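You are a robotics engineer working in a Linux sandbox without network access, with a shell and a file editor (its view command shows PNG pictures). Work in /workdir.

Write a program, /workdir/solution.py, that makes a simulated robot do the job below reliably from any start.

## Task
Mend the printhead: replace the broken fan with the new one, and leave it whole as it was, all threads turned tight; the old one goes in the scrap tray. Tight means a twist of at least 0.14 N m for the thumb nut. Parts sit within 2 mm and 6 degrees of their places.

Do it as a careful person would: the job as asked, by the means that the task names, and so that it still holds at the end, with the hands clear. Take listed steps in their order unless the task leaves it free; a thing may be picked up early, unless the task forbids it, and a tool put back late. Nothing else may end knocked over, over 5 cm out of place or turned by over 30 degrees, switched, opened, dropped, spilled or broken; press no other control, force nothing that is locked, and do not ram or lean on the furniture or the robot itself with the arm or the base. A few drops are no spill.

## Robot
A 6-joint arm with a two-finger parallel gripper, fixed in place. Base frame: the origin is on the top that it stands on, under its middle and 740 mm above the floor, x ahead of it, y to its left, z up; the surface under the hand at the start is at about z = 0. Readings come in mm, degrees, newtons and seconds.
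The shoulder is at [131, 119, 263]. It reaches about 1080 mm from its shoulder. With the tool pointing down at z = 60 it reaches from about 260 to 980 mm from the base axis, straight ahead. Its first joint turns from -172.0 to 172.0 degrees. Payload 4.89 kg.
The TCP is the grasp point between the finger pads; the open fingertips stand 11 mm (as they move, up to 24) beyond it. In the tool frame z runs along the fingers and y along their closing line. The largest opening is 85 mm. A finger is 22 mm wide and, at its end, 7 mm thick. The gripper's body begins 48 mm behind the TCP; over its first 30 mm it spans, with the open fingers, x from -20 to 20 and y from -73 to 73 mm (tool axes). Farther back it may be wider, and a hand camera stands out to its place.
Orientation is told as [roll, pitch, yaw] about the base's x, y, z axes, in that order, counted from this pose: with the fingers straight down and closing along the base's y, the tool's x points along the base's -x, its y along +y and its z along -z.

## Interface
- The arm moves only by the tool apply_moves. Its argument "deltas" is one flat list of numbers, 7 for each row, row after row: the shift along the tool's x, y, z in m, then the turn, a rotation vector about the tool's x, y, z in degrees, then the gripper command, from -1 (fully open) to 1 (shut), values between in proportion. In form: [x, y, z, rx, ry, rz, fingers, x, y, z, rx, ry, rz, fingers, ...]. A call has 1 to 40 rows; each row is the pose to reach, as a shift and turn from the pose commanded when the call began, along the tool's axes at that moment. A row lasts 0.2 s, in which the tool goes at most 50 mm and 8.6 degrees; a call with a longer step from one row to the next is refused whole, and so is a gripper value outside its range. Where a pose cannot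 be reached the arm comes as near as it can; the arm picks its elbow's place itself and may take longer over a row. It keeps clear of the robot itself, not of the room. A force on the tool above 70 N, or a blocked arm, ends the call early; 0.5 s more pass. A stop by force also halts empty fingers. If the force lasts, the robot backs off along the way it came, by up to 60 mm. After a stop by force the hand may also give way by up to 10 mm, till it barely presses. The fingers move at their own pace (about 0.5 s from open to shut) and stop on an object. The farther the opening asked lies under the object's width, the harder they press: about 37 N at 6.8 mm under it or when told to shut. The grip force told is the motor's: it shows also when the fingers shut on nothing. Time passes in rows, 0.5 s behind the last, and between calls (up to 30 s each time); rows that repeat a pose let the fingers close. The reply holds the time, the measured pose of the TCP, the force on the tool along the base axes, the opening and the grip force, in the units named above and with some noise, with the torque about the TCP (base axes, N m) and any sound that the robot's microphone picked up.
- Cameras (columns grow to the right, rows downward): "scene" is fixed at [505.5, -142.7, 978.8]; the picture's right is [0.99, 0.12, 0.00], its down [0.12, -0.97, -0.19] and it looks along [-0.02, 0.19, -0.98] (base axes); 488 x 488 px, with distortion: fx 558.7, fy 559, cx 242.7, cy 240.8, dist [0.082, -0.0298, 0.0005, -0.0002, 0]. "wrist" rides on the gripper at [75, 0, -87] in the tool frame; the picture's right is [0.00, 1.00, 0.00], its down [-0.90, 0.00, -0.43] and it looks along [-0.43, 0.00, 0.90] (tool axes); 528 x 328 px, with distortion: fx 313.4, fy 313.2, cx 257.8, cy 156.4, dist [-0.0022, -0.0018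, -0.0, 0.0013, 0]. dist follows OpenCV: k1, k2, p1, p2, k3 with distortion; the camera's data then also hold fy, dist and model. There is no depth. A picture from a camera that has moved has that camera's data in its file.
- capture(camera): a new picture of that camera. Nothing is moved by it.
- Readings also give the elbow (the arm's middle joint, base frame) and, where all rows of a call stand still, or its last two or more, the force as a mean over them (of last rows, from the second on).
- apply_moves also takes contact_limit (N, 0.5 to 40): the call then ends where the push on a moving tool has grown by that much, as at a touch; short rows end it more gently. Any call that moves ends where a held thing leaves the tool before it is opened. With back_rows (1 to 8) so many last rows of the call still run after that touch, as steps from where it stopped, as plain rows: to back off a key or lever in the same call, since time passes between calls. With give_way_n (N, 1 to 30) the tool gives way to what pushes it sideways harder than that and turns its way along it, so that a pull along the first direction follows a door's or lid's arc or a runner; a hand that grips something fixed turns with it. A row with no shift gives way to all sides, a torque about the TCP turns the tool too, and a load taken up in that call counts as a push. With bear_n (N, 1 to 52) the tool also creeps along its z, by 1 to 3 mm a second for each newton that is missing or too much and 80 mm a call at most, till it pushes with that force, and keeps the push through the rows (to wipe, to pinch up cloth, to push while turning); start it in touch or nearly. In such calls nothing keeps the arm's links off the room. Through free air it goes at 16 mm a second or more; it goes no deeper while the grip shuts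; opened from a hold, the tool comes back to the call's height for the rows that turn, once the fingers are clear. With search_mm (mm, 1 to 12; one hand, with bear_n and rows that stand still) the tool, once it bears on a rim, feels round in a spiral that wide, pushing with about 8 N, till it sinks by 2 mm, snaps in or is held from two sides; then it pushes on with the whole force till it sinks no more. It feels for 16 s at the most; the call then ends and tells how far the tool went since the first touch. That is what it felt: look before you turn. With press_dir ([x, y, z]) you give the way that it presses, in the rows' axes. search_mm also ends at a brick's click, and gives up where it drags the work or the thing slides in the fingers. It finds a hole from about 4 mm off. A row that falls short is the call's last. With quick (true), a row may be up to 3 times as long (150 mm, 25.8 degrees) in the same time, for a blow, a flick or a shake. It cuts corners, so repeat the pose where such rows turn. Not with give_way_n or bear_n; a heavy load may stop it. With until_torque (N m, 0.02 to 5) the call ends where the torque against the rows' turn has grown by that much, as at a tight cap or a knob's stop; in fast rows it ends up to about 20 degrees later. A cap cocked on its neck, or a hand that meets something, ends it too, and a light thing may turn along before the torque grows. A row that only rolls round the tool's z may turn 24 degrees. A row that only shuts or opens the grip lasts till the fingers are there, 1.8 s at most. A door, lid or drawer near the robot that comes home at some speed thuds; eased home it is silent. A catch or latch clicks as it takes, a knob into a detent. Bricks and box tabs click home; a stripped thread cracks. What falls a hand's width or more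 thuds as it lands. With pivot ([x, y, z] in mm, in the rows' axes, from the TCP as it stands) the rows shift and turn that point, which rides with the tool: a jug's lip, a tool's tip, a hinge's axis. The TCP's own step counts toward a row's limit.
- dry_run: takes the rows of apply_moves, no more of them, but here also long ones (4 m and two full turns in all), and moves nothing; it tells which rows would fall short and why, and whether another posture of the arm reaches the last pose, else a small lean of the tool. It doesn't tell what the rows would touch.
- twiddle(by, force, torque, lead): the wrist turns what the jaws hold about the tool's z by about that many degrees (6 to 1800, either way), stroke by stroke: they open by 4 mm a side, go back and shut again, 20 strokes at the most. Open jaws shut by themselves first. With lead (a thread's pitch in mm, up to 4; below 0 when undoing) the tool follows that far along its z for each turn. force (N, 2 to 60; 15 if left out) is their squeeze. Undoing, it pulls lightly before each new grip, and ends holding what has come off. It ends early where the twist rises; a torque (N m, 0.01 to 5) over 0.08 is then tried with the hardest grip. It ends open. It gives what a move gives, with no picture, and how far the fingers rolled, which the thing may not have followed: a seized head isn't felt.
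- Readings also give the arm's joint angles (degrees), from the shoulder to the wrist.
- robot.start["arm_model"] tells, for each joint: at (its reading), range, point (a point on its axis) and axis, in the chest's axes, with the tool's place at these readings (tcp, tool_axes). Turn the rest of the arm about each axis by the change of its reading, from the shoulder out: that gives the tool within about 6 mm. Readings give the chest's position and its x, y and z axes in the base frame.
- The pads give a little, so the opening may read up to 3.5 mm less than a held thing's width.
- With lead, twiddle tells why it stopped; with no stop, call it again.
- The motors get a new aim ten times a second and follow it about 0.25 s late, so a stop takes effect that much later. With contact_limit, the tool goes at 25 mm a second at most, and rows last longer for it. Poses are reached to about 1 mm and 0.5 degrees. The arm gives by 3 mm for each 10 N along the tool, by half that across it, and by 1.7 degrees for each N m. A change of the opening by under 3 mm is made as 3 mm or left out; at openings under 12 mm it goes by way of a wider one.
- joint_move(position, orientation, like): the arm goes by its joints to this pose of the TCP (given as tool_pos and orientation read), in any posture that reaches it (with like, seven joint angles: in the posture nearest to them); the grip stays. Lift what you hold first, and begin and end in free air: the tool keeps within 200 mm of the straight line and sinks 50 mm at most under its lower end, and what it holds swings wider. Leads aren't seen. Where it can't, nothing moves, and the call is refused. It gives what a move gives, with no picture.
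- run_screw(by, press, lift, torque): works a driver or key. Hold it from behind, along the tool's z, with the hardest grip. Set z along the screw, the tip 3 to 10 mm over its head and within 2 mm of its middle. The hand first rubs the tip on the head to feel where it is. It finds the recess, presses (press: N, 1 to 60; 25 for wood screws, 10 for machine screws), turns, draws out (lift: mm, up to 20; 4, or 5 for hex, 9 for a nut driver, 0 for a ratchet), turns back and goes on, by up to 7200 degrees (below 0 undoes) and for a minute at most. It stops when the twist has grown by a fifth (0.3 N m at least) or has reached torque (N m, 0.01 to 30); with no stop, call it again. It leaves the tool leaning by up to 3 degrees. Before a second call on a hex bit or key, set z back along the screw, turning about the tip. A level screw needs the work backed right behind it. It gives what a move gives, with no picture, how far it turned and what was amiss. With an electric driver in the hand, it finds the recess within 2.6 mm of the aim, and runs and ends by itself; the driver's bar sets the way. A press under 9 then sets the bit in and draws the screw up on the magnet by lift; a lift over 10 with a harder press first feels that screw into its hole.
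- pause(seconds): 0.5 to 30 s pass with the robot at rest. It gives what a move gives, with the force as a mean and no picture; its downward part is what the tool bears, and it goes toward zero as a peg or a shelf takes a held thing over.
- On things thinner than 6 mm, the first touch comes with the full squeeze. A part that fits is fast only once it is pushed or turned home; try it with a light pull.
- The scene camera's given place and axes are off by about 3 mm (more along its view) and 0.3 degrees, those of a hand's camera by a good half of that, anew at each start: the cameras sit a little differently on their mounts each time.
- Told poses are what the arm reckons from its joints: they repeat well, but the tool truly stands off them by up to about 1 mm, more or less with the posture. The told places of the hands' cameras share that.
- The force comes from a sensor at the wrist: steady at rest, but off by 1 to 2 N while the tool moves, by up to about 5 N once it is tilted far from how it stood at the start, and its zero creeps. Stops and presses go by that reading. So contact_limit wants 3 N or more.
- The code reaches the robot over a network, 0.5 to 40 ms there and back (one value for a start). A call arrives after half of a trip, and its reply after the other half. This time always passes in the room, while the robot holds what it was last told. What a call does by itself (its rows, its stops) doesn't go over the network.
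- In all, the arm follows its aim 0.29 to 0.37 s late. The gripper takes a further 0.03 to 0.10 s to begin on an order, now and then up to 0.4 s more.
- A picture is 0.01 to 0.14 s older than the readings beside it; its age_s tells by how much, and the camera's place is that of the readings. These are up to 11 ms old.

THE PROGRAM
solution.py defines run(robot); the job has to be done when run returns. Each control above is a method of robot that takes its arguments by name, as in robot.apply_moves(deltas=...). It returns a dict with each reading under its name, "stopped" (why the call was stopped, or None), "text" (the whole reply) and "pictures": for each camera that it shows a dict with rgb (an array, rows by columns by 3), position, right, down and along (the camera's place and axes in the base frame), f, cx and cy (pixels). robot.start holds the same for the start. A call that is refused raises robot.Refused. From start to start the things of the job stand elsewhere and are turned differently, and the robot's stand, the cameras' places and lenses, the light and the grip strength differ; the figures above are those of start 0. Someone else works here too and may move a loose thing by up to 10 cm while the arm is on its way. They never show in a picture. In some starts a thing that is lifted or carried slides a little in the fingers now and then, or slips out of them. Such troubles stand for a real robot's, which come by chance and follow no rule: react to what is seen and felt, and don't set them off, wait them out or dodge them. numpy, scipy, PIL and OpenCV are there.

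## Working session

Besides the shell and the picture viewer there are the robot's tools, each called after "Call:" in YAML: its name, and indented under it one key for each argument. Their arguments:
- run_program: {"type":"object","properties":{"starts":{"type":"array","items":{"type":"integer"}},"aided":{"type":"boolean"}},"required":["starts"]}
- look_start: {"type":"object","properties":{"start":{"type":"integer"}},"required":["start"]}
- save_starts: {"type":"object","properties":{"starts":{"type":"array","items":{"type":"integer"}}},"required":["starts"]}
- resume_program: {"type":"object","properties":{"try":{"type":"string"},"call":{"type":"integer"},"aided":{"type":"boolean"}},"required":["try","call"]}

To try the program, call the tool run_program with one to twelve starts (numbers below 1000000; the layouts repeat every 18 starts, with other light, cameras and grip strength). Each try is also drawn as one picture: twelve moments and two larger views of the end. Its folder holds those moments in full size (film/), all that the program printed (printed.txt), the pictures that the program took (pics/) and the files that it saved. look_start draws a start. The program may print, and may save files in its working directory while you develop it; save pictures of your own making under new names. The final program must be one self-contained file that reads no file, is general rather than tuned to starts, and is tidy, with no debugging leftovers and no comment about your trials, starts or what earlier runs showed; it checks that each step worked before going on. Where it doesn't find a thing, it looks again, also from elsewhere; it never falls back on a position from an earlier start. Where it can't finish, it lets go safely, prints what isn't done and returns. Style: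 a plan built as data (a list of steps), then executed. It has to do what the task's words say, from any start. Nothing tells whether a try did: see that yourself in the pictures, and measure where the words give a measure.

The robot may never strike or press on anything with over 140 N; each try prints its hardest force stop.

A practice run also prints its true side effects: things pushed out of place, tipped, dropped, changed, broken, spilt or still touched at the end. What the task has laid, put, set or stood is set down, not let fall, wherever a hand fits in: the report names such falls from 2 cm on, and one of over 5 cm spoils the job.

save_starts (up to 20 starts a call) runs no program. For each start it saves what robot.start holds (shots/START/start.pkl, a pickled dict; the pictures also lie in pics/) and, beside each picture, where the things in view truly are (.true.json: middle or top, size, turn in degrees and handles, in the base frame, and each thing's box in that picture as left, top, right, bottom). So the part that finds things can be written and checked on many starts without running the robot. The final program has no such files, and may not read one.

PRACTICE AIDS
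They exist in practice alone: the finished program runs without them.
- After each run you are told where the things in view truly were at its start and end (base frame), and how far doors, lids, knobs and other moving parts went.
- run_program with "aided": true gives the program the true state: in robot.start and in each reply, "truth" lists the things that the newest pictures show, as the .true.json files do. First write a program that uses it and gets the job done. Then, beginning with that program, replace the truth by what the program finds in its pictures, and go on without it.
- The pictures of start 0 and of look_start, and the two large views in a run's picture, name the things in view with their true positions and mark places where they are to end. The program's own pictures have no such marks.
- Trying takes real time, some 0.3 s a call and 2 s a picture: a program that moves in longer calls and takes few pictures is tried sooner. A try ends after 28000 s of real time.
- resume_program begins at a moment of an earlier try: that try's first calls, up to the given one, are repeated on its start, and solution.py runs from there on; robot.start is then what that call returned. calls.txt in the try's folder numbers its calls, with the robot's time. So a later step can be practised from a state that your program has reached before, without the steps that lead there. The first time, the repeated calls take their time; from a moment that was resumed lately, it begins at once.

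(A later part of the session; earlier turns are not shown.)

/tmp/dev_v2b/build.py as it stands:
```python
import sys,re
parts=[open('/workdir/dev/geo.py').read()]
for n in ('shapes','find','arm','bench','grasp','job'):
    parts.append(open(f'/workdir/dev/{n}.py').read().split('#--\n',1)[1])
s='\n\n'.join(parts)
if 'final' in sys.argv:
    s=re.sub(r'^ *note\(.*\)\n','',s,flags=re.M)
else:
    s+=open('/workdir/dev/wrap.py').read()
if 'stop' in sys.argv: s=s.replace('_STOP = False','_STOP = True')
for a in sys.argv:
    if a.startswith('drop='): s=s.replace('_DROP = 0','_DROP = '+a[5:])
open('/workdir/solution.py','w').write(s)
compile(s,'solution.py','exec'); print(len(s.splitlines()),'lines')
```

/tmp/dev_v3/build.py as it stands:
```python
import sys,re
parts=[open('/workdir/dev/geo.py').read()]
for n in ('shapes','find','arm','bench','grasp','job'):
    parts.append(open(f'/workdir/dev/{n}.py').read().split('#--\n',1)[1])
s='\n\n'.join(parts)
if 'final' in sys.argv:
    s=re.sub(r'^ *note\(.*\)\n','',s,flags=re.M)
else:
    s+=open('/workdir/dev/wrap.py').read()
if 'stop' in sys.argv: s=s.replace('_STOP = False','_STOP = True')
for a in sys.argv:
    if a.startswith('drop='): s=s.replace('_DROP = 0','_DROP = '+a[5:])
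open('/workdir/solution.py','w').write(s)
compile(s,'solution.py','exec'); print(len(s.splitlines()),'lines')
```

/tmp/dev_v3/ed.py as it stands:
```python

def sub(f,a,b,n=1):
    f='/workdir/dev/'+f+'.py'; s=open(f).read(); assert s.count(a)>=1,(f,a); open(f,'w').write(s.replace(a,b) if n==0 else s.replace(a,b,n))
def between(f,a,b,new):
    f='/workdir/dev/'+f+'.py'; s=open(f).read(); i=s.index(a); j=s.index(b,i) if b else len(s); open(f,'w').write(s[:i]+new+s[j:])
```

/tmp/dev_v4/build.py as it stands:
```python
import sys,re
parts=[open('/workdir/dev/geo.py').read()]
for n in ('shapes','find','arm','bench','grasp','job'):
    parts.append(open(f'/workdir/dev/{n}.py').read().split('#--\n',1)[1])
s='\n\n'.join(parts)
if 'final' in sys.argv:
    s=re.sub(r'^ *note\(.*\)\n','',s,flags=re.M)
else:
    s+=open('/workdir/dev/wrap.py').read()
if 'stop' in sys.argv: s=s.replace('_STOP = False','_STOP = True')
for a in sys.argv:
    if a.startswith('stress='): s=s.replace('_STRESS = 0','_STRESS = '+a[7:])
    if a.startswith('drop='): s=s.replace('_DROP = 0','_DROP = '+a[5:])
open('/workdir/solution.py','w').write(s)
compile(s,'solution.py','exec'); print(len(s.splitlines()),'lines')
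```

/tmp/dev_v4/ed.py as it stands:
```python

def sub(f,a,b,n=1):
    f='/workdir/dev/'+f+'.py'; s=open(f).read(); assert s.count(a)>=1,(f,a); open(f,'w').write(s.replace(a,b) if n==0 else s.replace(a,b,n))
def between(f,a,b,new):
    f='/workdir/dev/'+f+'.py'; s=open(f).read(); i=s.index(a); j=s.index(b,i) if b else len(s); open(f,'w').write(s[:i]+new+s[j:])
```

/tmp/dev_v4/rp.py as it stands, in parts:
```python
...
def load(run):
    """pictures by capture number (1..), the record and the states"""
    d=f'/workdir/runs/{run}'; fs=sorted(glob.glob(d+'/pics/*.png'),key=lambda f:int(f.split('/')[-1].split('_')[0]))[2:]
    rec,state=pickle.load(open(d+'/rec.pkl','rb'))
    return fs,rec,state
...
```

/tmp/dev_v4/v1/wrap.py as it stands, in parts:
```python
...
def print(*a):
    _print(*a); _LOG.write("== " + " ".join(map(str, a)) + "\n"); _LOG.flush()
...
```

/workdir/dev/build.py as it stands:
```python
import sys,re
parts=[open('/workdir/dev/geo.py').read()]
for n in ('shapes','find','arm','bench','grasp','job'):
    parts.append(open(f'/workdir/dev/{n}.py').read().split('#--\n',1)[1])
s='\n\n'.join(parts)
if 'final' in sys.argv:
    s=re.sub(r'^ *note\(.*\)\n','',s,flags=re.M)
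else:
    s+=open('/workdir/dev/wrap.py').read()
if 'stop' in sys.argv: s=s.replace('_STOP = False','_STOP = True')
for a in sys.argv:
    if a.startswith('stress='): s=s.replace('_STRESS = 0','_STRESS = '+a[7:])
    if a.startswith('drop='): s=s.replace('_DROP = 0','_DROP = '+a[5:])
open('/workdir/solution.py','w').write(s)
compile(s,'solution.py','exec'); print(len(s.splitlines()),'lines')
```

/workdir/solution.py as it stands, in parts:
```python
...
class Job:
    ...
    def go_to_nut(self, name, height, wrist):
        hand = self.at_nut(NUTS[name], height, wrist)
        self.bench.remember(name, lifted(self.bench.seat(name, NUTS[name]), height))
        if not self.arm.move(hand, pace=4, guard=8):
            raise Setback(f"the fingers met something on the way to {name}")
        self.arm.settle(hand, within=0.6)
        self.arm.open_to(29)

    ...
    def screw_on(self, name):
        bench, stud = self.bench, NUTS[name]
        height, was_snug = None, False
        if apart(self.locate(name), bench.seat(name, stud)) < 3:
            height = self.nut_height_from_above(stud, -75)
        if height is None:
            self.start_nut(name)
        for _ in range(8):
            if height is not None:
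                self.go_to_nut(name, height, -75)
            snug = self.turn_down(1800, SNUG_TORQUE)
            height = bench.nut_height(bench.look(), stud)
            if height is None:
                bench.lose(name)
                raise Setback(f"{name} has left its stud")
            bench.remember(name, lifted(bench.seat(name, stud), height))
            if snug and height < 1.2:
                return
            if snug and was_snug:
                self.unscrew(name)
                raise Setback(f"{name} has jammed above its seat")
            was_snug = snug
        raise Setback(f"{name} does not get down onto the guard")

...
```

```bash
cd /workdir && grep -n -i "70 N\|force on the tool\|blocked" runs/042_start101/trace.txt | grep -v "changed by as much" | cut -c1-260; sed -n '/done: lay the first nut aside/,/done: lay the second nut aside/p' runs/042_start101/trace.txt | grep -v "capture\| dry " | cut -c1-200 | sed 's/stopped in row \([0-9]*\): the force on the tool changed.*/TOUCH \1/' | head -120
```

```text
592:653 twidd [1800, 0.8, 15, 0.2] t1261.2 [388.6, -232.2, 109.7] [-0.5, 0.1, -105.6] F[-1.7, 0.1, 0.7] Tz-0.03 w22.1 f32.8 j7 51.0 {'fingers rolled': 1075.0, 'strokes': 7} the force on the tool passed its limit at 70 N (the readings are from after
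== done: lay the first nut aside
131 apply [22] t275.9 [389.3, -234.2, 138.2] [-0.4, 0.1, -129.6] F[-0.6, 0.0, 0.0] Tz0.01 w36.7 f0.0 j7 74.9  
   # nut on stud (-20, -20) [ 388.71 -233.59   90.61] yaw -44.9 tilt 0.3 merit 0.88
133 apply [7, 8] t278.0 [389.2, -233.7, 111.4] [0.0, -0.2, -129.6] F[-0.1, -0.1, 0.0] Tz0.01 w36.7 f0.1 j7 75.0  
134 apply [2] t279.2 [389.2, -233.7, 111.4] [0.0, -0.2, -129.6] F[-0.3, -0.1, 0.1] Tz0.02 w28.9 f0.0 j7 75.0  
135 twidd [-1800, -0.8, 15, 0.5] t344.9 [388.6, -232.2, 113.2] [0.1, -0.8, 99.6] F[-1.3, -0.6, 0.1] Tz-0.01 w32.6 f0.1 j7 -154.5 {'fingers rolled': -950.0, 'strokes': 6} 
   # nut on stud (-20, -20) [ 388.9  -233.66   92.75] yaw -44.9 tilt 0.4 merit 0.82
137 apply [21, 8] t349.8 [388.6, -233.4, 113.8] [0.2, -0.2, -66.4] F[-0.3, -0.4, 0.2] Tz-0.02 w32.6 f0.0 j7 11.5  
138 apply [8, 8] t352.0 [389.0, -233.7, 113.5] [-0.2, -0.3, -129.8] F[-0.4, -0.2, -0.4] Tz-0.01 w32.6 f0.0 j7 75.2  
139 apply [2] t353.1 [389.0, -233.7, 113.4] [-0.2, -0.2, -129.9] F[-0.9, -0.1, -0.5] Tz-0.01 w28.9 f0.1 j7 75.3  
140 twidd [-1800, -0.8, 15, 0.5] t419.3 [388.3, -232.2, 115.1] [-0.7, 0.2, 99.8] F[-0.7, 0.0, 0.5] Tz-0.01 w32.6 f0.1 j7 -154.9 {'fingers rolled': -950.0, 'strokes': 6} 
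   # nut on stud (-20, -20) [ 388.88 -233.61   95.3 ] yaw -45.0 tilt 0.5 merit 0.79
142 apply [21, 8] t424.3 [388.4, -233.2, 116.3] [-0.1, -0.1, -66.4] F[-0.4, -0.1, -0.6] Tz0.0 w32.6 f0.0 j7 11.7  
143 apply [8, 8] t426.5 [389.3, -233.9, 115.1] [-0.3, -0.2, -129.9] F[0.0, -0.2, -0.3] Tz0.0 w32.6 f0.1 j7 75.3  
144 apply [2] t427.5 [389.3, -233.9, 115.1] [-0.3, -0.2, -129.8] F[-0.1, 0.1, -0.1] Tz0.0 w28.9 f0.1 j7 75.2  
145 twidd [-1800, -0.8, 15, 0.5] t450.3 [388.4, -232.3, 121.2] [-0.3, 0.0, 100.2] F[-0.5, -1.2, -0.9] Tz-0.01 w22.1 f32.5 j7 -155.1 {'fingers rolled': -410.0, 'strokes': 3} it has come off its thread 
   # held nut 2 [ 388.71 -232.68  100.55] yaw 100.2 tilt 0.4 merit 0.92 [ -0.43  -0.13 -20.65   0.    -0.28  -0.  ]
147 apply [4, 8] t451.8 [388.4, -232.5, 131.6] [-0.3, 0.0, 100.2] F[-0.4, -0.2, -0.6] Tz-0.01 w22.1 f33.1 j7 -155.1  
   # spot [ 327.64 -183.98   27.68] 2.31
166 apply [24] t457.6 [327.9, -183.7, 69.5] [0.0, 0.0, -49.8] F[-0.7, 0.1, -0.6] Tz0.0 w0.0 f26.6 j7 -9.1  stopped in row 23: the held thing left the tool; the commanded pose is now 
== undo the second nut: the part slipped out of the fingers
167 apply [2] t458.9 [327.9, -183.6, 69.5] [0.0, 0.0, -49.8] F[-0.8, 0.0, -0.9] Tz0.0 w38.1 f0.1 j7 -9.1  
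169 apply [17] t462.9 [388.6, -233.2, 137.4] [0.1, 0.1, -129.7] F[-0.7, 0.6, -0.4] Tz-0.01 w38.1 f0.1 j7 74.8  
   # nut on stud (-20, -20) [ 388.77 -233.79   79.72] yaw -45.0 tilt 0.2 merit 0.06
== done: undo the second nut
171 apply [2] t464.5 [388.5, -233.2, 137.4] [0.1, 0.1, -129.7] F[-0.8, 0.2, 0.1] Tz-0.01 w84.7 f0.0 j7 74.8  
174 apply [12] t467.5 [328.1, -183.4, 230.3] [0.0, -0.2, -178.9] F[-0.6, -0.5, -0.4] Tz-0.01 w84.7 f0.2 j7 120.2  
178 apply [21] t472.5 [327.4, -183.5, 228.9] [0.2, 0.0, -59.0] F[-0.6, -0.3, -0.1] Tz0.01 w84.7 f0.2 j7 0.0  
182 apply [21] t477.5 [327.5, -183.4, 230.1] [-0.1, 0.2, 61.3] F[-0.1, 0.5, -0.1] Tz-0.01 w84.7 f0.1 j7 -120.1  
186 apply [8] t479.9 [343.6, -195.3, 134.2] [0.1, -0.1, 62.4] F[-0.7, -0.3, 0.1] Tz0.02 w84.7 f0.0 j7 -119.9  
190 apply [20] t484.7 [343.5, -195.3, 134.1] [-0.2, 0.0, -57.3] F[-0.3, -0.6, 0.3] Tz0.01 w84.7 f0.0 j7 0.0  
194 apply [21] t489.7 [343.5, -195.1, 134.5] [0.0, 0.1, -177.2] F[-0.5, -0.3, -0.4] Tz0.01 w84.7 f0.0 j7 119.6  
   # identify nut 2 [ 343.51 -195.55   10.84] yaw -18.6 tilt 90.1 merit 0.91
   # grasp nut 2 [ -5.38 -20.09   2.5   58.11 -75.73  58.11] 22 14.00 15.07
197 apply [2] t493.3 [343.5, -195.1, 134.5] [0.0, 0.1, -177.1] F[-0.3, -0.5, -0.3] Tz0.01 w36.0 f0.1 j7 119.6  
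199 apply [26] t499.2 [353.6, -184.6, 101.4] [-15.2, 0.2, -33.7] F[-0.8, 0.0, 0.4] Tz0.03 w36.0 f0.0 j7 -10.7  
200 apply [10, 6] t501.8 [354.1, -185.1, 65.6] [-15.2, 0.2, -33.2] F[-0.3, 0.3, 0.4] Tz0.01 w36.0 f0.1 j7 -11.3  
   # confirm nut 2 [ 350.56 -190.16    7.04] yaw -125.3 tilt 83.2 merit 0.06
== lay the second nut aside: the nut 2 is not where it was
202 apply [7, 10] t505.4 [353.8, -184.2, 135.0] [-0.2, -0.2, -33.1] F[-0.6, -0.5, 0.2] Tz-0.02 w36.0 f0.0 j7 -21.6  
203 apply [2] t506.8 [353.9, -184.3, 134.6] [-0.2, -0.2, -33.1] F[-0.3, -0.2, -0.2] Tz-0.02 w85.3 f0.0 j7 -21.6  
206 apply [17] t510.9 [343.3, -196.0, 229.0] [0.0, -0.3, 62.5] F[-0.2, 0.1, 0.2] Tz-0.01 w85.3 f0.1 j7 -120.2  
210 apply [21] t515.9 [344.5, -195.6, 229.9] [-0.2, -0.1, -57.2] F[-0.7, -0.6, -1.1] Tz-0.02 w85.3 f0.1 j7 0.0  
214 apply [21] t520.9 [343.0, -196.1, 229.7] [-0.1, -0.1, -177.7] F[-0.3, -0.4, -0.5] Tz0.0 w85.3 f0.1 j7 120.1  
218 apply [8] t523.3 [342.3, -113.3, 134.0] [0.2, 0.2, -167.9] F[-0.6, -0.6, 0.4] Tz0.0 w85.3 f0.1 j7 119.9  
222 apply [21] t528.3 [342.8, -114.6, 134.1] [0.0, 0.1, -48.1] F[-0.2, -0.3, -0.2] Tz-0.02 w85.3 f0.0 j7 0.0  
226 apply [21] t533.3 [342.9, -115.0, 134.9] [0.2, -0.2, 72.0] F[-0.1, -0.6, 0.4] Tz0.02 w85.3 f0.0 j7 -120.2  
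   # identify nut 2 [ 340.97 -113.33   10.91] yaw -14.8 tilt 90.0 merit 0.82
   # grasp nut 2 [  4.52 -16.87  17.16  32.6   42.48 -69.9 ] 22 8.69 10.22
229 apply [2] t536.9 [342.9, -115.0, 134.9] [0.2, -0.2, 72.0] F[-0.1, -0.5, 0.3] Tz0.01 w36.4 f0.1 j7 -120.1  
231 apply [12] t539.9 [320.6, -148.2, 90.8] [-9.3, -39.4, 73.8] F[-0.9, -4.0, 1.6] Tz0.1 w36.4 f0.1 j7 -158.8  
232 apply [10, 6] t542.6 [320.7, -149.4, 55.8] [-9.9, -39.6, 74.2] F[-1.4, -3.8, 1.1] Tz0.07 w36.4 f0.0 j7 -159.4  
   # confirm nut 2 [ 341.03 -112.69   10.62] yaw 150.7 tilt 89.5 merit 0.95
234 apply [10, 7] t545.4 [332.7, -127.3, 27.9] [-9.5, -39.2, 74.1] F[-1.4, -4.1, 1.2] Tz0.08 w36.4 f0.0 j7 -156.2  
235 apply [3] t547.2 [332.7, -127.3, 27.9] [-9.5, -39.2, 74.1] F[-1.7, -3.9, 1.2] Tz0.05 w22.1 f32.8 j7 -156.2  
   # held nut 2 [ 340.86 -113.67   10.71] yaw 150.4 tilt 89.6 merit 0.80 [  1.02  -0.26 -23.39 -32.6  -42.53  69.9 ]
237 apply [2, 14] t548.3 [332.3, -127.1, 35.9] [-9.5, -39.1, 74.1] F[-1.4, -4.5, 0.1] Tz0.07 w22.1 f33.0 j7 -156.2  
   # spot [408.66 -76.57  22.84] 3.07
284 apply [35] t557.2 [410.9, -124.7, 125.9] [0.3, 34.7, -1.5] F[-0.3, -1.4, -0.7] Tz-0.13 w22.1 f33.1 j7 -24.2  
285 apply [11] t560.0 [409.3, -76.9, 65.8] [-0.3, 49.9, -49.5] F[-0.6, -5.5, 0.1] Tz-0.43 w22.1 f32.9 j7 6.3  
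286 apply [9, 6] t562.5 [408.9, -76.2, 33.0] [-0.3, 49.9, -49.5] F[-1.5, -5.1, 0.6] Tz-0.47 w22.1 f33.1 j7 6.3  
   # held nut 2 [398.2  -64.42  14.29] yaw 25.7 tilt 0.3 merit 0.85 [  4.06  -0.36 -24.22 -32.4  -42.21  69.96]
288 apply [13, 4] t564.7 [408.3, -76.3, 25.1] [0.3, 49.6, -49.0] F[-0.6, -4.7, 1.1] Tz-0.4 w22.1 f32.6 j7 6.0  TOUCH 8
289 apply [2] t565.9 [408.3, -76.3, 25.1] [0.3, 49.6, -49.0] F[-0.5, -4.9, 0.4] Tz-0.38 w36.4 f0.0 j7 6.0  
290 apply [7] t567.9 [428.3, -99.5, 50.9] [0.3, 49.6, -49.0] F[-1.5, -4.0, 0.7] Tz-0.41 w36.4 f0.2 j7 5.6  
   # confirm nut 2 [398.54 -64.61   7.09] yaw 25.6 tilt 0.0 merit 0.95
== done: lay the second nut aside
```

```bash
cd /workdir && sed -n '505,640p' runs/042_start101/trace.txt | grep -v "capture\| dry " | cut -c1-250 | sed 's/stopped in row \([0-9]*\): the force on the tool changed.*/TOUCH \1/' | tail -75; python3 - <<'E'
import pickle
rec,st=pickle.load(open('/workdir/runs/042_start101/rec.pkl','rb'))
print(rec[652][2]['text'])
E
```

```text
603 apply [10, 6] t1062.8 [564.8, -231.7, 36.6] [0.0, -40.4, -45.5] F[-0.7, 1.2, 1.5] Tz-0.06 w21.8 f33.0 j7 7.4  
   # held nut 2 [ 576.52 -244.02   19.81] yaw 74.4 tilt 90.2 merit 0.60 [  2.07  -0.27 -23.81 125.38  72.34  57.65]
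605 apply [14, 4] t1065.2 [565.0, -231.8, 27.9] [0.0, -40.4, -45.5] F[-1.1, 1.4, 1.5] Tz-0.06 w21.8 f32.8 j7 7.4  TOUCH 9
606 apply [2] t1066.4 [565.0, -231.8, 27.9] [0.0, -40.4, -45.5] F[-0.9, 1.5, 1.1] Tz-0.08 w36.4 f0.0 j7 7.4  
607 apply [6] t1068.2 [547.3, -212.7, 58.0] [0.0, -40.5, -45.5] F[-1.3, 1.5, 0.7] Tz-0.06 w36.4 f0.1 j7 8.0  
   # confirm nut 2 [ 577.15 -244.24   10.57] yaw 73.0 tilt 90.5 merit 0.82
   # grasp nut 2 [   7.33   12.69   19.97  -41.59  -24.01 -114.27] 22 8.67 10.26
611 apply [20] t1073.3 [610.7, -278.5, 171.7] [-1.0, 50.6, -46.7] F[-1.2, -4.4, 0.3] Tz-0.44 w36.4 f0.2 j7 3.8  
612 apply [27, 6] t1079.3 [610.4, -278.6, 48.0] [-1.0, 50.6, -47.2] F[-1.3, -4.5, 0.9] Tz-0.43 w36.4 f0.1 j7 4.0  
   # confirm nut 2 [ 578.29 -245.35   10.53] yaw 70.0 tilt 90.4 merit 0.92
614 apply [9, 7] t1081.9 [592.9, -258.6, 25.1] [-6.7, 50.0, -50.8] F[-1.2, -4.8, 0.5] Tz-0.46 w36.4 f0.0 j7 7.1  
615 apply [3] t1083.3 [592.8, -258.6, 25.1] [-6.7, 50.0, -50.8] F[-0.9, -4.2, 0.3] Tz-0.39 w21.8 f33.4 j7 7.1  
   # held nut 2 [ 577.7  -244.91   10.64] yaw 69.8 tilt 90.3 merit 0.83 [ -1.88  -0.14 -24.92  41.86  23.84 114.15]
617 apply [2, 14] t1084.4 [592.9, -258.7, 32.5] [-6.7, 50.0, -50.8] F[-1.2, -5.1, 0.2] Tz-0.51 w21.8 f32.7 j7 7.1  
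   # spot [ 587.51 -252.69   27.3 ] 0.27
621 apply [22] t1089.7 [587.2, -253.4, 72.3] [-0.2, -39.9, -47.7] F[-0.6, 1.7, 0.7] Tz-0.09 w21.8 f32.6 j7 9.4  
622 apply [10, 6] t1092.4 [587.5, -252.6, 37.6] [-0.5, -40.3, -47.5] F[-0.8, 1.5, 0.5] Tz-0.09 w21.8 f32.8 j7 9.4  
   # held nut 2 [ 597.02 -263.61   15.87] yaw 72.2 tilt 0.3 merit 0.91 [ -2.96  -0.19 -25.98  41.84  23.63 114.12]
624 apply [13, 4] t1094.5 [588.3, -252.7, 28.9] [-0.5, -40.3, -47.5] F[-0.7, 1.0, 2.3] Tz-0.05 w21.8 f32.8 j7 9.4  TOUCH 8
625 apply [2] t1095.8 [588.2, -252.6, 28.8] [-0.5, -40.3, -47.5] F[-0.4, 1.1, 1.8] Tz-0.07 w36.4 f0.0 j7 9.4  
626 apply [6] t1097.6 [570.5, -233.7, 59.4] [-0.5, -40.3, -47.5] F[-1.1, 1.1, 0.1] Tz-0.04 w36.4 f0.0 j7 10.0  
   # confirm nut 2 [ 597.62 -263.8     7.05] yaw 65.8 tilt 0.0 merit 0.85
   # grasp nut 2 [   0.     0.    21.3   -0.    -0.  -105. ] 22 0.00 0.72
630 apply [16] t1102.1 [598.2, -263.4, 99.2] [-0.1, 0.4, -38.9] F[-0.8, -0.2, 0.7] Tz0.02 w36.4 f0.1 j7 -0.1  
631 apply [9, 6] t1104.6 [598.0, -264.2, 64.5] [0.3, 0.1, -39.4] F[-0.2, -0.1, 0.4] Tz0.02 w36.4 f0.0 j7 0.2  
   # confirm nut 2 [ 598.19 -264.13    7.13] yaw 65.2 tilt 0.0 merit 0.95
633 apply [10, 7] t1107.4 [597.7, -263.9, 28.1] [-0.1, -0.2, -39.8] F[-0.4, 0.9, 0.7] Tz0.01 w36.4 f0.0 j7 0.8  
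634 apply [3] t1108.8 [597.7, -263.9, 28.0] [-0.1, -0.2, -39.8] F[-0.5, 0.6, 0.1] Tz0.0 w22.1 f32.8 j7 0.8  
   # held nut 2 [ 598.02 -264.65    6.9 ] yaw 65.2 tilt 0.4 merit 0.92 [  0.65  -0.33 -21.11  -0.2   -0.12 105.  ]
636 apply [2, 14] t1109.9 [597.9, -264.1, 35.9] [-0.1, -0.2, -39.8] F[-0.6, 0.0, -0.7] Tz-0.03 w22.1 f32.6 j7 0.8  
638 apply [28] t1116.2 [388.7, -233.6, 133.0] [-0.1, 0.3, 0.0] F[-0.5, -0.3, -0.1] Tz0.02 w22.1 f32.9 j7 -54.7  
639 apply [4, 6] t1117.6 [387.9, -233.9, 126.5] [-0.1, 0.3, 0.0] F[-0.5, -0.3, 0.0] Tz0.0 w22.1 f32.8 j7 -54.8  
   # held nut 2 [ 388.07 -234.62  105.34] yaw 105.0 tilt 0.3 merit 0.90 [  0.28  -0.68 -21.16  -0.52  -0.22 105.  ]
641 apply [2] t1118.7 [389.5, -232.8, 122.0] [0.4, 0.3, 0.5] F[-1.4, -0.5, -0.1] Tz0.01 w22.1 f32.7 j7 -55.2  
642 apply [2] t1119.7 [388.3, -232.8, 121.9] [-0.2, 0.7, -0.1] F[-0.6, 0.3, 0.0] Tz0.02 w22.1 f33.1 j7 -54.3  
643 apply [2] t1120.8 [389.3, -232.8, 122.5] [0.4, 0.3, -0.1] F[-1.1, -0.3, -0.6] Tz0.0 w22.1 f32.6 j7 -54.6  
644 apply [2] t1121.8 [388.5, -233.0, 122.5] [0.4, 0.3, -0.1] F[-1.1, -0.2, -0.9] Tz0.0 w22.1 f32.3 j7 -54.7  
   # held nut 2 [ 388.56 -233.45  100.87] yaw 104.9 tilt 0.4 merit 0.90 [  0.18  -0.6  -21.62  -0.49  -0.29 105.  ]
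646 apply [14, 4] t1124.1 [388.8, -232.4, 116.9] [0.0, 0.3, 0.4] F[0.1, 0.3, 0.8] Tz0.02 w21.8 f33.0 j7 -55.0  TOUCH 8
   # held nut 2 [ 389.09 -233.15   95.86] yaw 105.4 tilt 0.4 merit 0.88 [  0.39  -0.75 -21.04  -0.64  -0.47 105.  ]
   # nut on tip 4.24 0.56 [0.1 0.3 0.8]
648 twidd [1800, 0.8, 15, 0.2] t1187.3 [388.9, -232.8, 114.3] [0.0, -0.3, 150.1] F[-1.1, 0.0, 0.3] Tz0.0 w32.6 f0.1 j7 155.2 {'fingers rolled': 1110.0, 'strokes': 7} 
   # nut on stud (-20, -20) [ 388.85 -233.61   93.45] yaw -45.0 tilt 0.6 merit 0.90
650 apply [21, 8] t1192.3 [388.8, -233.3, 113.8] [-0.2, -0.2, -43.1] F[-0.5, 0.2, 0.0] Tz0.01 w32.6 f0.2 j7 -11.6  
651 apply [8, 8] t1194.5 [388.9, -233.4, 114.3] [0.3, 0.1, 20.2] F[-0.7, -0.3, 0.1] Tz0.01 w32.6 f0.0 j7 -74.9  
652 apply [2] t1195.5 [388.9, -233.4, 114.2] [0.3, 0.1, 20.2] F[-0.8, -0.3, -0.3] Tz0.02 w28.9 f0.0 j7 -74.9  
653 twidd [1800, 0.8, 15, 0.2] t1261.2 [388.6, -232.2, 109.7] [-0.5, 0.1, -105.6] F[-1.7, 0.1, 0.7] Tz-0.03 w22.1 f32.8 j7 51.0 {'fingers rolled': 1075.0, 'strokes': 7} the force on the tool passed its limit at 70 N (the readings are from after
654 apply [2] t1262.2 [388.6, -232.2, 109.7] [-0.5, 0.1, -105.6] F[-0.2, 0.1, 0.0] Tz0.0 w32.6 f0.0 j7 51.0  
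   # nut on stud (-20, -20) [ 389.18 -233.54   90.91] yaw -45.0 tilt 0.5 merit 0.84
656 apply [16, 8] t1266.2 [388.8, -234.0, 112.3] [-0.1, 0.1, 20.3] F[-1.0, -0.3, -0.3] Tz0.0 w32.6 f0.0 j7 -75.1  
657 apply [2] t1267.2 [388.8, -234.0, 112.3] [-0.1, 0.1, 20.3] F[-1.1, -0.1, -0.3] Tz0.02 w28.9 f0.1 j7 -75.1  
658 twidd [1800, 0.8, 15, 0.2] t1278.5 [388.3, -232.9, 112.2] [0.1, 0.1, 14.3] F[-1.2, -0.8, 0.0] Tz0.01 w32.3 f0.0 j7 -69.1 {'fingers rolled': 1.0, 'strokes': 2} the twist at the wrist rose to the torque asked for
   # nut on stud (-20, -20) [ 388.85 -233.22   91.2 ] yaw -44.9 tilt 0.2 merit 0.79
== done: screw the second nut on
660 apply [2] t1279.8 [388.2, -232.9, 112.1] [0.1, 0.1, 14.3] F[-0.8, -0.7, -0.2] Tz0.01 w38.4 f0.0 j7 -69.1  
662 apply [7] t1281.9 [445.1, -232.8, 138.4] [0.0, 0.1, 26.6] F[-1.3, -0.1, 0.2] Tz0.0 w38.4 f0.0 j7 -75.0  
   # nut on stud (20, 20) [ 445.64 -233.45   90.43] yaw -45.0 tilt 0.4 merit 0.88
664 apply [7, 8] t1284.1 [445.5, -234.0, 111.2] [0.0, 0.1, 26.6] F[-0.8, -0.5, 0.6] Tz0.02 w38.4 f0.0 j7 -75.0  
665 apply [2] t1285.3 [445.5, -234.0, 111.2] [-0.1, -0.3, 26.6] F[-0.9, -0.5, 0.1] Tz0.02 w28.6 f0.1 j7 -75.2  
666 twidd [100, 0.8, 15, 0.26] t1299.2 [444.9, -232.6, 110.9] [0.0, -0.3, -5.4] F[-0.3, 0.6, 0.0] Tz0.0 w32.6 f0.2 j7 -43.2 {'fingers rolled': 21.0, 'strokes': 2} the twist at the wrist rose to the torque asked for
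== done: tighten the first nut
667 apply [2] t1300.5 [444.9, -232.6, 110.8] [0.0, -0.3, -5.4] F[-0.6, 0.4, 0.3] Tz0.01 w37.7 f0.0 j7 -43.2  
669 apply [9] t1302.9 [389.1, -233.5, 138.1] [0.0, 0.1, 20.0] F[-0.4, -0.3, -0.1] Tz0.0 w37.7 f0.1 j7 -74.7  
   # nut on stud (-20, -20) [ 388.75 -233.19   91.43] yaw -45.0 tilt 0.4 merit 0.85
671 apply [7, 8] t1305.1 [388.7, -233.6, 111.9] [0.0, 0.1, 19.9] F[-1.4, -0.4, 0.2] Tz0.03 w37.7 f0.0 j7 -74.7  
672 apply [2] t1306.3 [388.7, -233.6, 111.8] [0.0, 0.1, 20.4] F[-1.5, -0.1, 0.1] Tz0.03 w28.9 f0.0 j7 -75.2  
673 twidd [100, 0.8, 15, 0.26] t1319.1 [388.5, -232.5, 111.5] [0.0, 0.1, -13.0] F[0.0, -0.5, 0.0] Tz0.01 w32.6 f0.0 j7 -41.7 {'fingers rolled': 21.0, 'strokes': 2} the twist at the wrist rose to the torque asked for
== done: tighten the second nut
674 apply [2] t1320.5 [388.5, -232.5, 111.5] [0.0, 0.1, -13.0] F[-0.3, -0.3, 0.0] Tz0.02 w85.3 f0.0 j7 -41.7  
677 apply [10] t1323.2 [417.6, -233.7, 134.9] [-0.1, -0.1, -51.5] F[-1.1, -0.1, 0.3] Tz0.02 w85.3 f0.0 j7 0.1  
   # nut on stud (20, 20) [ 445.71 -233.35   90.67] yaw -44.7 tilt 0.5 merit 0.93
   # nut on stud (-20, -20) [ 389.21 -233.57   90.17] yaw -44.9 tilt 0.3 merit 0.86
== done: inspect the printhead
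679 apply [4] t1324.8 [417.1, -233.5, 249.3] [-0.1, -0.2, -51.5] F[-0.6, 0.1, -0.2] Tz0.0 w85.3 f0.0 j7 0.1  
wall 879
t: 1261.2
tool_pos: [388.6, -232.2, 109.7]
orientation: [-0.5, 0.1, -105.6]
ft_force: [-1.7, 0.1, 0.7]
wrist_torque: [-0.01, -0.17, -0.03]
grip_width: 22.1
finger_force: 32.8
joint angles: [-54.6, 9.4, 0.0, 137.8, 146.8, 90.2, 51.0]
elbow: [105.9, -53.0, 682.0]
chest position: [-0.1, -0.1, 262.9]
chest axes: [[1.0, 0.0, 0.0], [0.0, 1.0, 0.0], [0.0, 0.0, 1.0]]
stops so far: 1, the hardest at 70 N
stopped: the force on the tool passed its limit at 70 N (the readings are from after the stop); the commanded pose is now the measured one
fingers rolled: 1075.0
strokes: 7
```

```bash
cd /workdir && grep -h "passed its limit" runs/*/trace.txt | cut -c1-200 | wc -l; grep -H "passed its limit" runs/*/trace.txt | cut -c1-230; cat > /tmp/tw.py <<'E'
import glob,pickle,numpy as np
rows=[]
for f in sorted(glob.glob('/workdir/runs/0[2-4]*/rec.pkl')):
    try: rec,st=pickle.load(open(f,'rb'))
    except Exception: continue
    last=None
    for n,kw,r in rec:
        if n=='twiddle' and kw['by']>1000 and last is not None:
            dz=r['tool_pos'][2]-last['tool_pos'][2]; ex=-r['fingers rolled']/360*0.8
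            rows.append((dz-ex,f.split('/')[-2],r['fingers rolled'],r['strokes'],r['tool_pos'][2],round(r['t']-last['t'],1),(r['stopped'] or '')[:40]))
        if 'tool_pos' in r: last=r
rows.sort()
print(len(rows)); print(np.percentile([r[0] for r in rows],[1,5,25,50,75,95,99]))
for r in rows[:12]+rows[-5:]: print(round(r[0],2),*r[1:])
E
python3 /tmp/tw.py
```

```text
22
runs/014_start2/trace.txt:30 apply [29] t62.5 [482.9, -129.1, 169.9] [-4.1, 0.0, -154.7] F[0.0, -0.6, 4.3] Tz-0.02 w86.0 f1.9 j7 118.9  stopped in row 28: the force on the tool passed its limit at 91 N (the read
runs/014_start2/trace.txt:31 apply [6] t64.0 [484.7, -131.0, 169.6] [-4.5, -0.1, -154.5] F[-1.8, 0.4, -0.5] Tz-0.02 w85.7 f0.3 j7 118.6  stopped in row 5: the force on the tool passed its limit at 96 N (the readi
runs/014_start2/trace.txt:32 apply [6] t65.4 [483.3, -127.9, 169.1] [-2.5, 0.2, -154.7] F[2.4, 2.0, 8.2] Tz-0.1 w84.7 f0.0 j7 119.4  stopped in row 5: the force on the tool passed its limit at 94 N (the readi
runs/014_start2/trace.txt:33 apply [6] t66.8 [483.0, -128.0, 169.2] [-3.1, 0.3, -154.7] F[0.0, -1.6, 7.9] Tz-0.03 w85.3 f0.0 j7 119.1  stopped in row 5: the force on the tool passed its limit at 80 N (the readi
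runs/014_start2/trace.txt:34 apply [6] t68.2 [483.0, -128.2, 169.2] [-3.2, 0.2, -154.6] F[-0.4, -0.8, 9.3] Tz-0.02 w85.3 f0.1 j7 119.1  stopped in row 5: the force on the tool passed its limit at 80 N (the readi
runs/014_start2/trace.txt:35 apply [6] t69.6 [483.0, -128.3, 169.2] [-3.2, 0.1, -154.6] F[-0.9, -1.4, 9.4] Tz0.01 w85.3 f0.2 j7 119.1  stopped in row 5: the force on the tool passed its limit at 81 N (the readi
runs/014_start2/trace.txt:36 apply [6] t71.0 [482.9, -128.4, 169.3] [-3.2, 0.1, -154.5] F[-0.6, -0.8, 9.5] Tz0.0 w85.3 f0.1 j7 119.0  stopped in row 5: the force on the tool passed its limit at 81 N (the readi
runs/014_start2/trace.txt:37 apply [6] t72.4 [482.9, -128.4, 169.2] [-3.3, 0.1, -154.5] F[-0.8, -0.9, 9.3] Tz0.02 w85.3 f0.0 j7 118.9  stopped in row 5: the force on the tool passed its limit at 81 N (the readi
runs/014_start2/trace.txt:38 apply [6] t73.8 [483.4, -129.0, 168.5] [-3.3, 0.0, -154.4] F[2.2, -1.6, 8.1] Tz-0.02 w84.3 f0.0 j7 118.9  stopped in row 5: the force on the tool passed its limit at 97 N (the readi
runs/014_start2/trace.txt:39 apply [6] t75.5 [483.1, -129.1, 167.5] [-2.7, 0.1, -154.8] F[3.5, -4.7, 7.8] Tz-0.12 w84.0 f0.0 j7 119.4  stopped in row 5: the force on the tool passed its limit at 90 N (the readi
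runs/014_start2/trace.txt:40 apply [6] t77.0 [483.3, -129.4, 167.0] [-3.7, 0.1, -154.6] F[0.8, -0.5, 11.5] Tz0.06 w84.0 f0.0 j7 118.8  stopped in row 5: the force on the tool passed its limit at 94 N (the readi
runs/014_start2/trace.txt:41 apply [6] t79.0 [484.3, -130.4, 168.0] [-2.9, 0.1, -155.0] F[0.4, -2.1, 10.0] Tz-0.06 w84.3 f0.1 j7 119.4  stopped in row 5: the force on the tool passed its limit at 95 N (the readi
runs/014_start2/trace.txt:42 apply [6] t80.5 [484.2, -130.3, 168.0] [-2.9, 0.1, -155.0] F[1.2, -2.5, 11.9] Tz-0.08 w84.3 f0.1 j7 119.4  stopped in row 5: the force on the tool passed its limit at 89 N (the readi
runs/014_start2/trace.txt:43 apply [6] t82.0 [484.3, -131.5, 168.3] [-3.2, -0.2, -155.3] F[1.5, -6.8, 11.9] Tz-0.2 w84.3 f0.0 j7 119.6  stopped in row 5: the force on the tool passed its limit at 98 N (the readi
runs/015_start0/trace.txt:105 apply [21] t476.3 [369.9, 1.8, 37.3] [-0.3, -0.4, 0.0] F[-0.1, -0.4, 2.8] Tz-0.02 w32.0 f0.1 j7 -25.2  stopped in row 21: the force on the tool passed its limit at 70 N (the read
runs/016_start11/trace.txt:72 twidd [-1800, -0.8, 15, 0.5] t82.0 [445.3, -233.6, 112.6] [-0.2, -0.2, -123.7] F[0.0, 0.0, 0.3] Tz0.0 w23.9 f0.1 j7 75.3 {'fingers rolled': 0.0, 'strokes': 0} the force on the tool passed its limit at
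runs/016_start4/trace.txt:198 apply [21] t556.8 [629.4, 150.4, 34.5] [0.0, -0.3, -13.0] F[-1.2, 0.2, 0.2] Tz0.01 w50.0 f0.0 j7 14.7  stopped in row 6: the force on the tool passed its limit at 70 N (the readi
runs/017_start23/trace.txt:109 twidd [-1800, -0.8, 15, 0.5] t279.1 [158.3, -390.3, 110.6] [0.0, 0.0, -170.5] F[-0.8, -0.2, 0.4] Tz0.02 w28.1 f0.1 j7 75.2 {'fingers rolled': 0.0, 'strokes': 0} the force on the tool passed its limit
runs/017_start25/trace.txt:565 apply [8] t1071.6 [534.8, -214.5, 105.4] [10.2, -36.8, -82.8] F[2.8, 1.2, 0.4] Tz-0.11 w36.5 f0.1 j7 43.9  stopped in row 7: the force on the tool passed its limit at 70 N (the readi
runs/020_start19/trace.txt:1495 apply [19] t1902.9 [452.6, 365.5, 238.9] [-3.5, 0.4, 145.6] F[1.9, -0.6, -1.2] Tz-0.03 w85.2 f0.1 j7 -117.6  stopped in row 13: the force on the tool passed its limit at 79 N (the read
runs/033_start68/trace.txt:334 apply [3] t645.4 [597.6, 183.7, 34.2] [-1.2, -8.7, -11.4] F[-0.5, -0.2, -0.1] Tz0.0 w23.7 f0.1 j7 18.1  stopped in row 1: the force on the tool passed its limit at 70 N (the readi
runs/042_start101/trace.txt:653 twidd [1800, 0.8, 15, 0.2] t1261.2 [388.6, -232.2, 109.7] [-0.5, 0.1, -105.6] F[-1.7, 0.1, 0.7] Tz-0.03 w22.1 f32.8 j7 51.0 {'fingers rolled': 1075.0, 'strokes': 7} the force on the tool passed its 
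418
[-2.16666667 -1.439      -0.90555556 -0.43333333  0.03222222  0.79744444
  1.51373333]
-2.47 036_start71 1047.0 8 109.1 70.2 the twist at the wrist rose to the torqu
-2.41 036_start74 1076.0 8 109.2 69.0 the twist at the wrist rose to the torqu
-2.36 039_start58 1051.0 8 109.2 68.2 the twist at the wrist rose to the torqu
-2.33 030_start63 1110.0 7 111.3 63.0 
-2.17 022_start34 1050.0 8 109.8 70.8 the twist at the wrist rose to the torqu
-2.17 030_start74 1050.0 9 109.6 77.4 the twist at the wrist rose to the torqu
-2.13 030_start60 1110.0 7 115.6 63.2 
-2.12 041_start94 1073.0 8 110.2 70.6 the twist at the wrist rose to the torqu
-2.11 030_start63 1075.0 8 109.2 68.7 the twist at the wrist rose to the torqu
-2.11 042_start101 1075.0 7 109.7 65.7 the force on the tool passed its limit a
-1.87 036_start77 1049.0 8 110.2 69.4 the twist at the wrist rose to the torqu
-1.82 039_start62 1073.0 9 109.4 79.0 the twist at the wrist rose to the torqu
1.53 023_start39 1049.0 8 113.7 71.7 the twist at the wrist rose to the torqu
1.63 041_start93 1048.0 8 113.3 70.3 the twist at the wrist rose to the torqu
1.83 024_start51 1049.0 8 113.4 69.4 the twist at the wrist rose to the torqu
1.83 042_start102 1050.0 9 114.6 74.7 the twist at the wrist rose to the torqu
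1.94 036_start76 1052.0 8 113.2 66.6 the twist at the wrist rose to the torqu
```

```bash
cd /workdir/dev && cat > p1.py <<'E'
from ed import *
sub('job','''                self.go_to_nut(name, height, -75)
            snug''','''                self.go_to_nut(name, height + 1, -75)
            snug''')
E
python3 p1.py && cd .. && python3 dev/build.py final && awk 'length>120{print FILENAME": "FNR": "length}' solution.py; python3 -m pyflakes solution.py 2>&1 | head; python3 - <<'E'
import ast,re,collections
s=open('/workdir/solution.py').read()
t=ast.parse(s)
names=collections.Counter(re.findall(r'[A-Za-z_]\w*',s))
for n in ast.walk(t):
    if isinstance(n,(ast.FunctionDef,ast.ClassDef)) and names[n.name]<2: print('unused def',n.name)
    if isinstance(n,ast.Name) and isinstance(n.ctx,ast.Store) and names[n.id]<2: print('unused',n.id)
    if isinstance(n,ast.Attribute) and isinstance(n.ctx,ast.Store) and names[n.attr]<2: print('unused attr',n.attr)
for f in ast.walk(t):
    if isinstance(f,ast.FunctionDef):
        st={n.id for n in ast.walk(f) if isinstance(n,ast.Name) and isinstance(n.ctx,ast.Store)}|{a.arg for a in f.args.args}
        ld={n.id for n in ast.walk(f) if isinstance(n,ast.Name) and isinstance(n.ctx,ast.Load)}
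        u=st-ld-{'_','self'}
        if u: print(f.name,u)
E
grep -n "note(\|open(\|truth\|pickle\|import " solution.py; grep -n "#" solution.py | cut -c1-150
```

```text
1884 lines
python3.13: No module named pyflakes
unused def run
unused def __call__
8:import copy
9:import functools
10:import itertools
11:import math
12:from collections import namedtuple
14:import cv2
15:import numpy as np
16:from scipy import ndimage
17:from scipy.spatial import ConvexHull
18:from scipy.spatial.transform import Rotation
21:# ---------------------------------------------------------------- geometry (mm, degrees)
127:# ---------------------------------------------------------------- pictures
183:# ---------------------------------------------------------------- shapes
184:# A part's frame lies in its middle, z towards the face that is on top in the printhead.
185:# The head's frame lies on the bench under the stack, with x towards the duct's spout.
193:# For each edge point: its direction, the normals of the two faces that meet there, the way out and its sort.
291:# colour: its body's; label: that of the sticker on its top; area: the patch it makes in a picture (mm2);
292:# width: across the grip; period: the turn after which it is the same; seat: its middle's height in the head;
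293:# middle: the middle of its bulk.
322:# ---------------------------------------------------------------- colours
429:# ---------------------------------------------------------------- fitting shapes to pictures
618:# ---------------------------------------------------------------- the arm
619:# The hand's frame sits at the TCP with z up the fingers and y along their closing line;
620:# the wrist camera is on its -x side.
803:# ---------------------------------------------------------------- the bench
805:# Boxes (x from, x to, y from, y to, top) that hold the head without its loose parts, and the tray.
891:    # -- charts
935:    # -- finding things
1052:# ---------------------------------------------------------------- grasps
1054:# hand: its pose in the part's frame; square: whether it comes straight down on the part's top;
1055:# cost: for a small patch under the pads and for the regrasps that are needed after it; opening: on the way in.
1153:# ---------------------------------------------------------------- the work
1175:    # -- getting about
1301:    # -- the survey
1363:    # -- finding and taking
1521:    # -- setting down
1589:    # -- taking apart
1664:    # -- putting together
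1805:    # -- after a setback, and at the end
```

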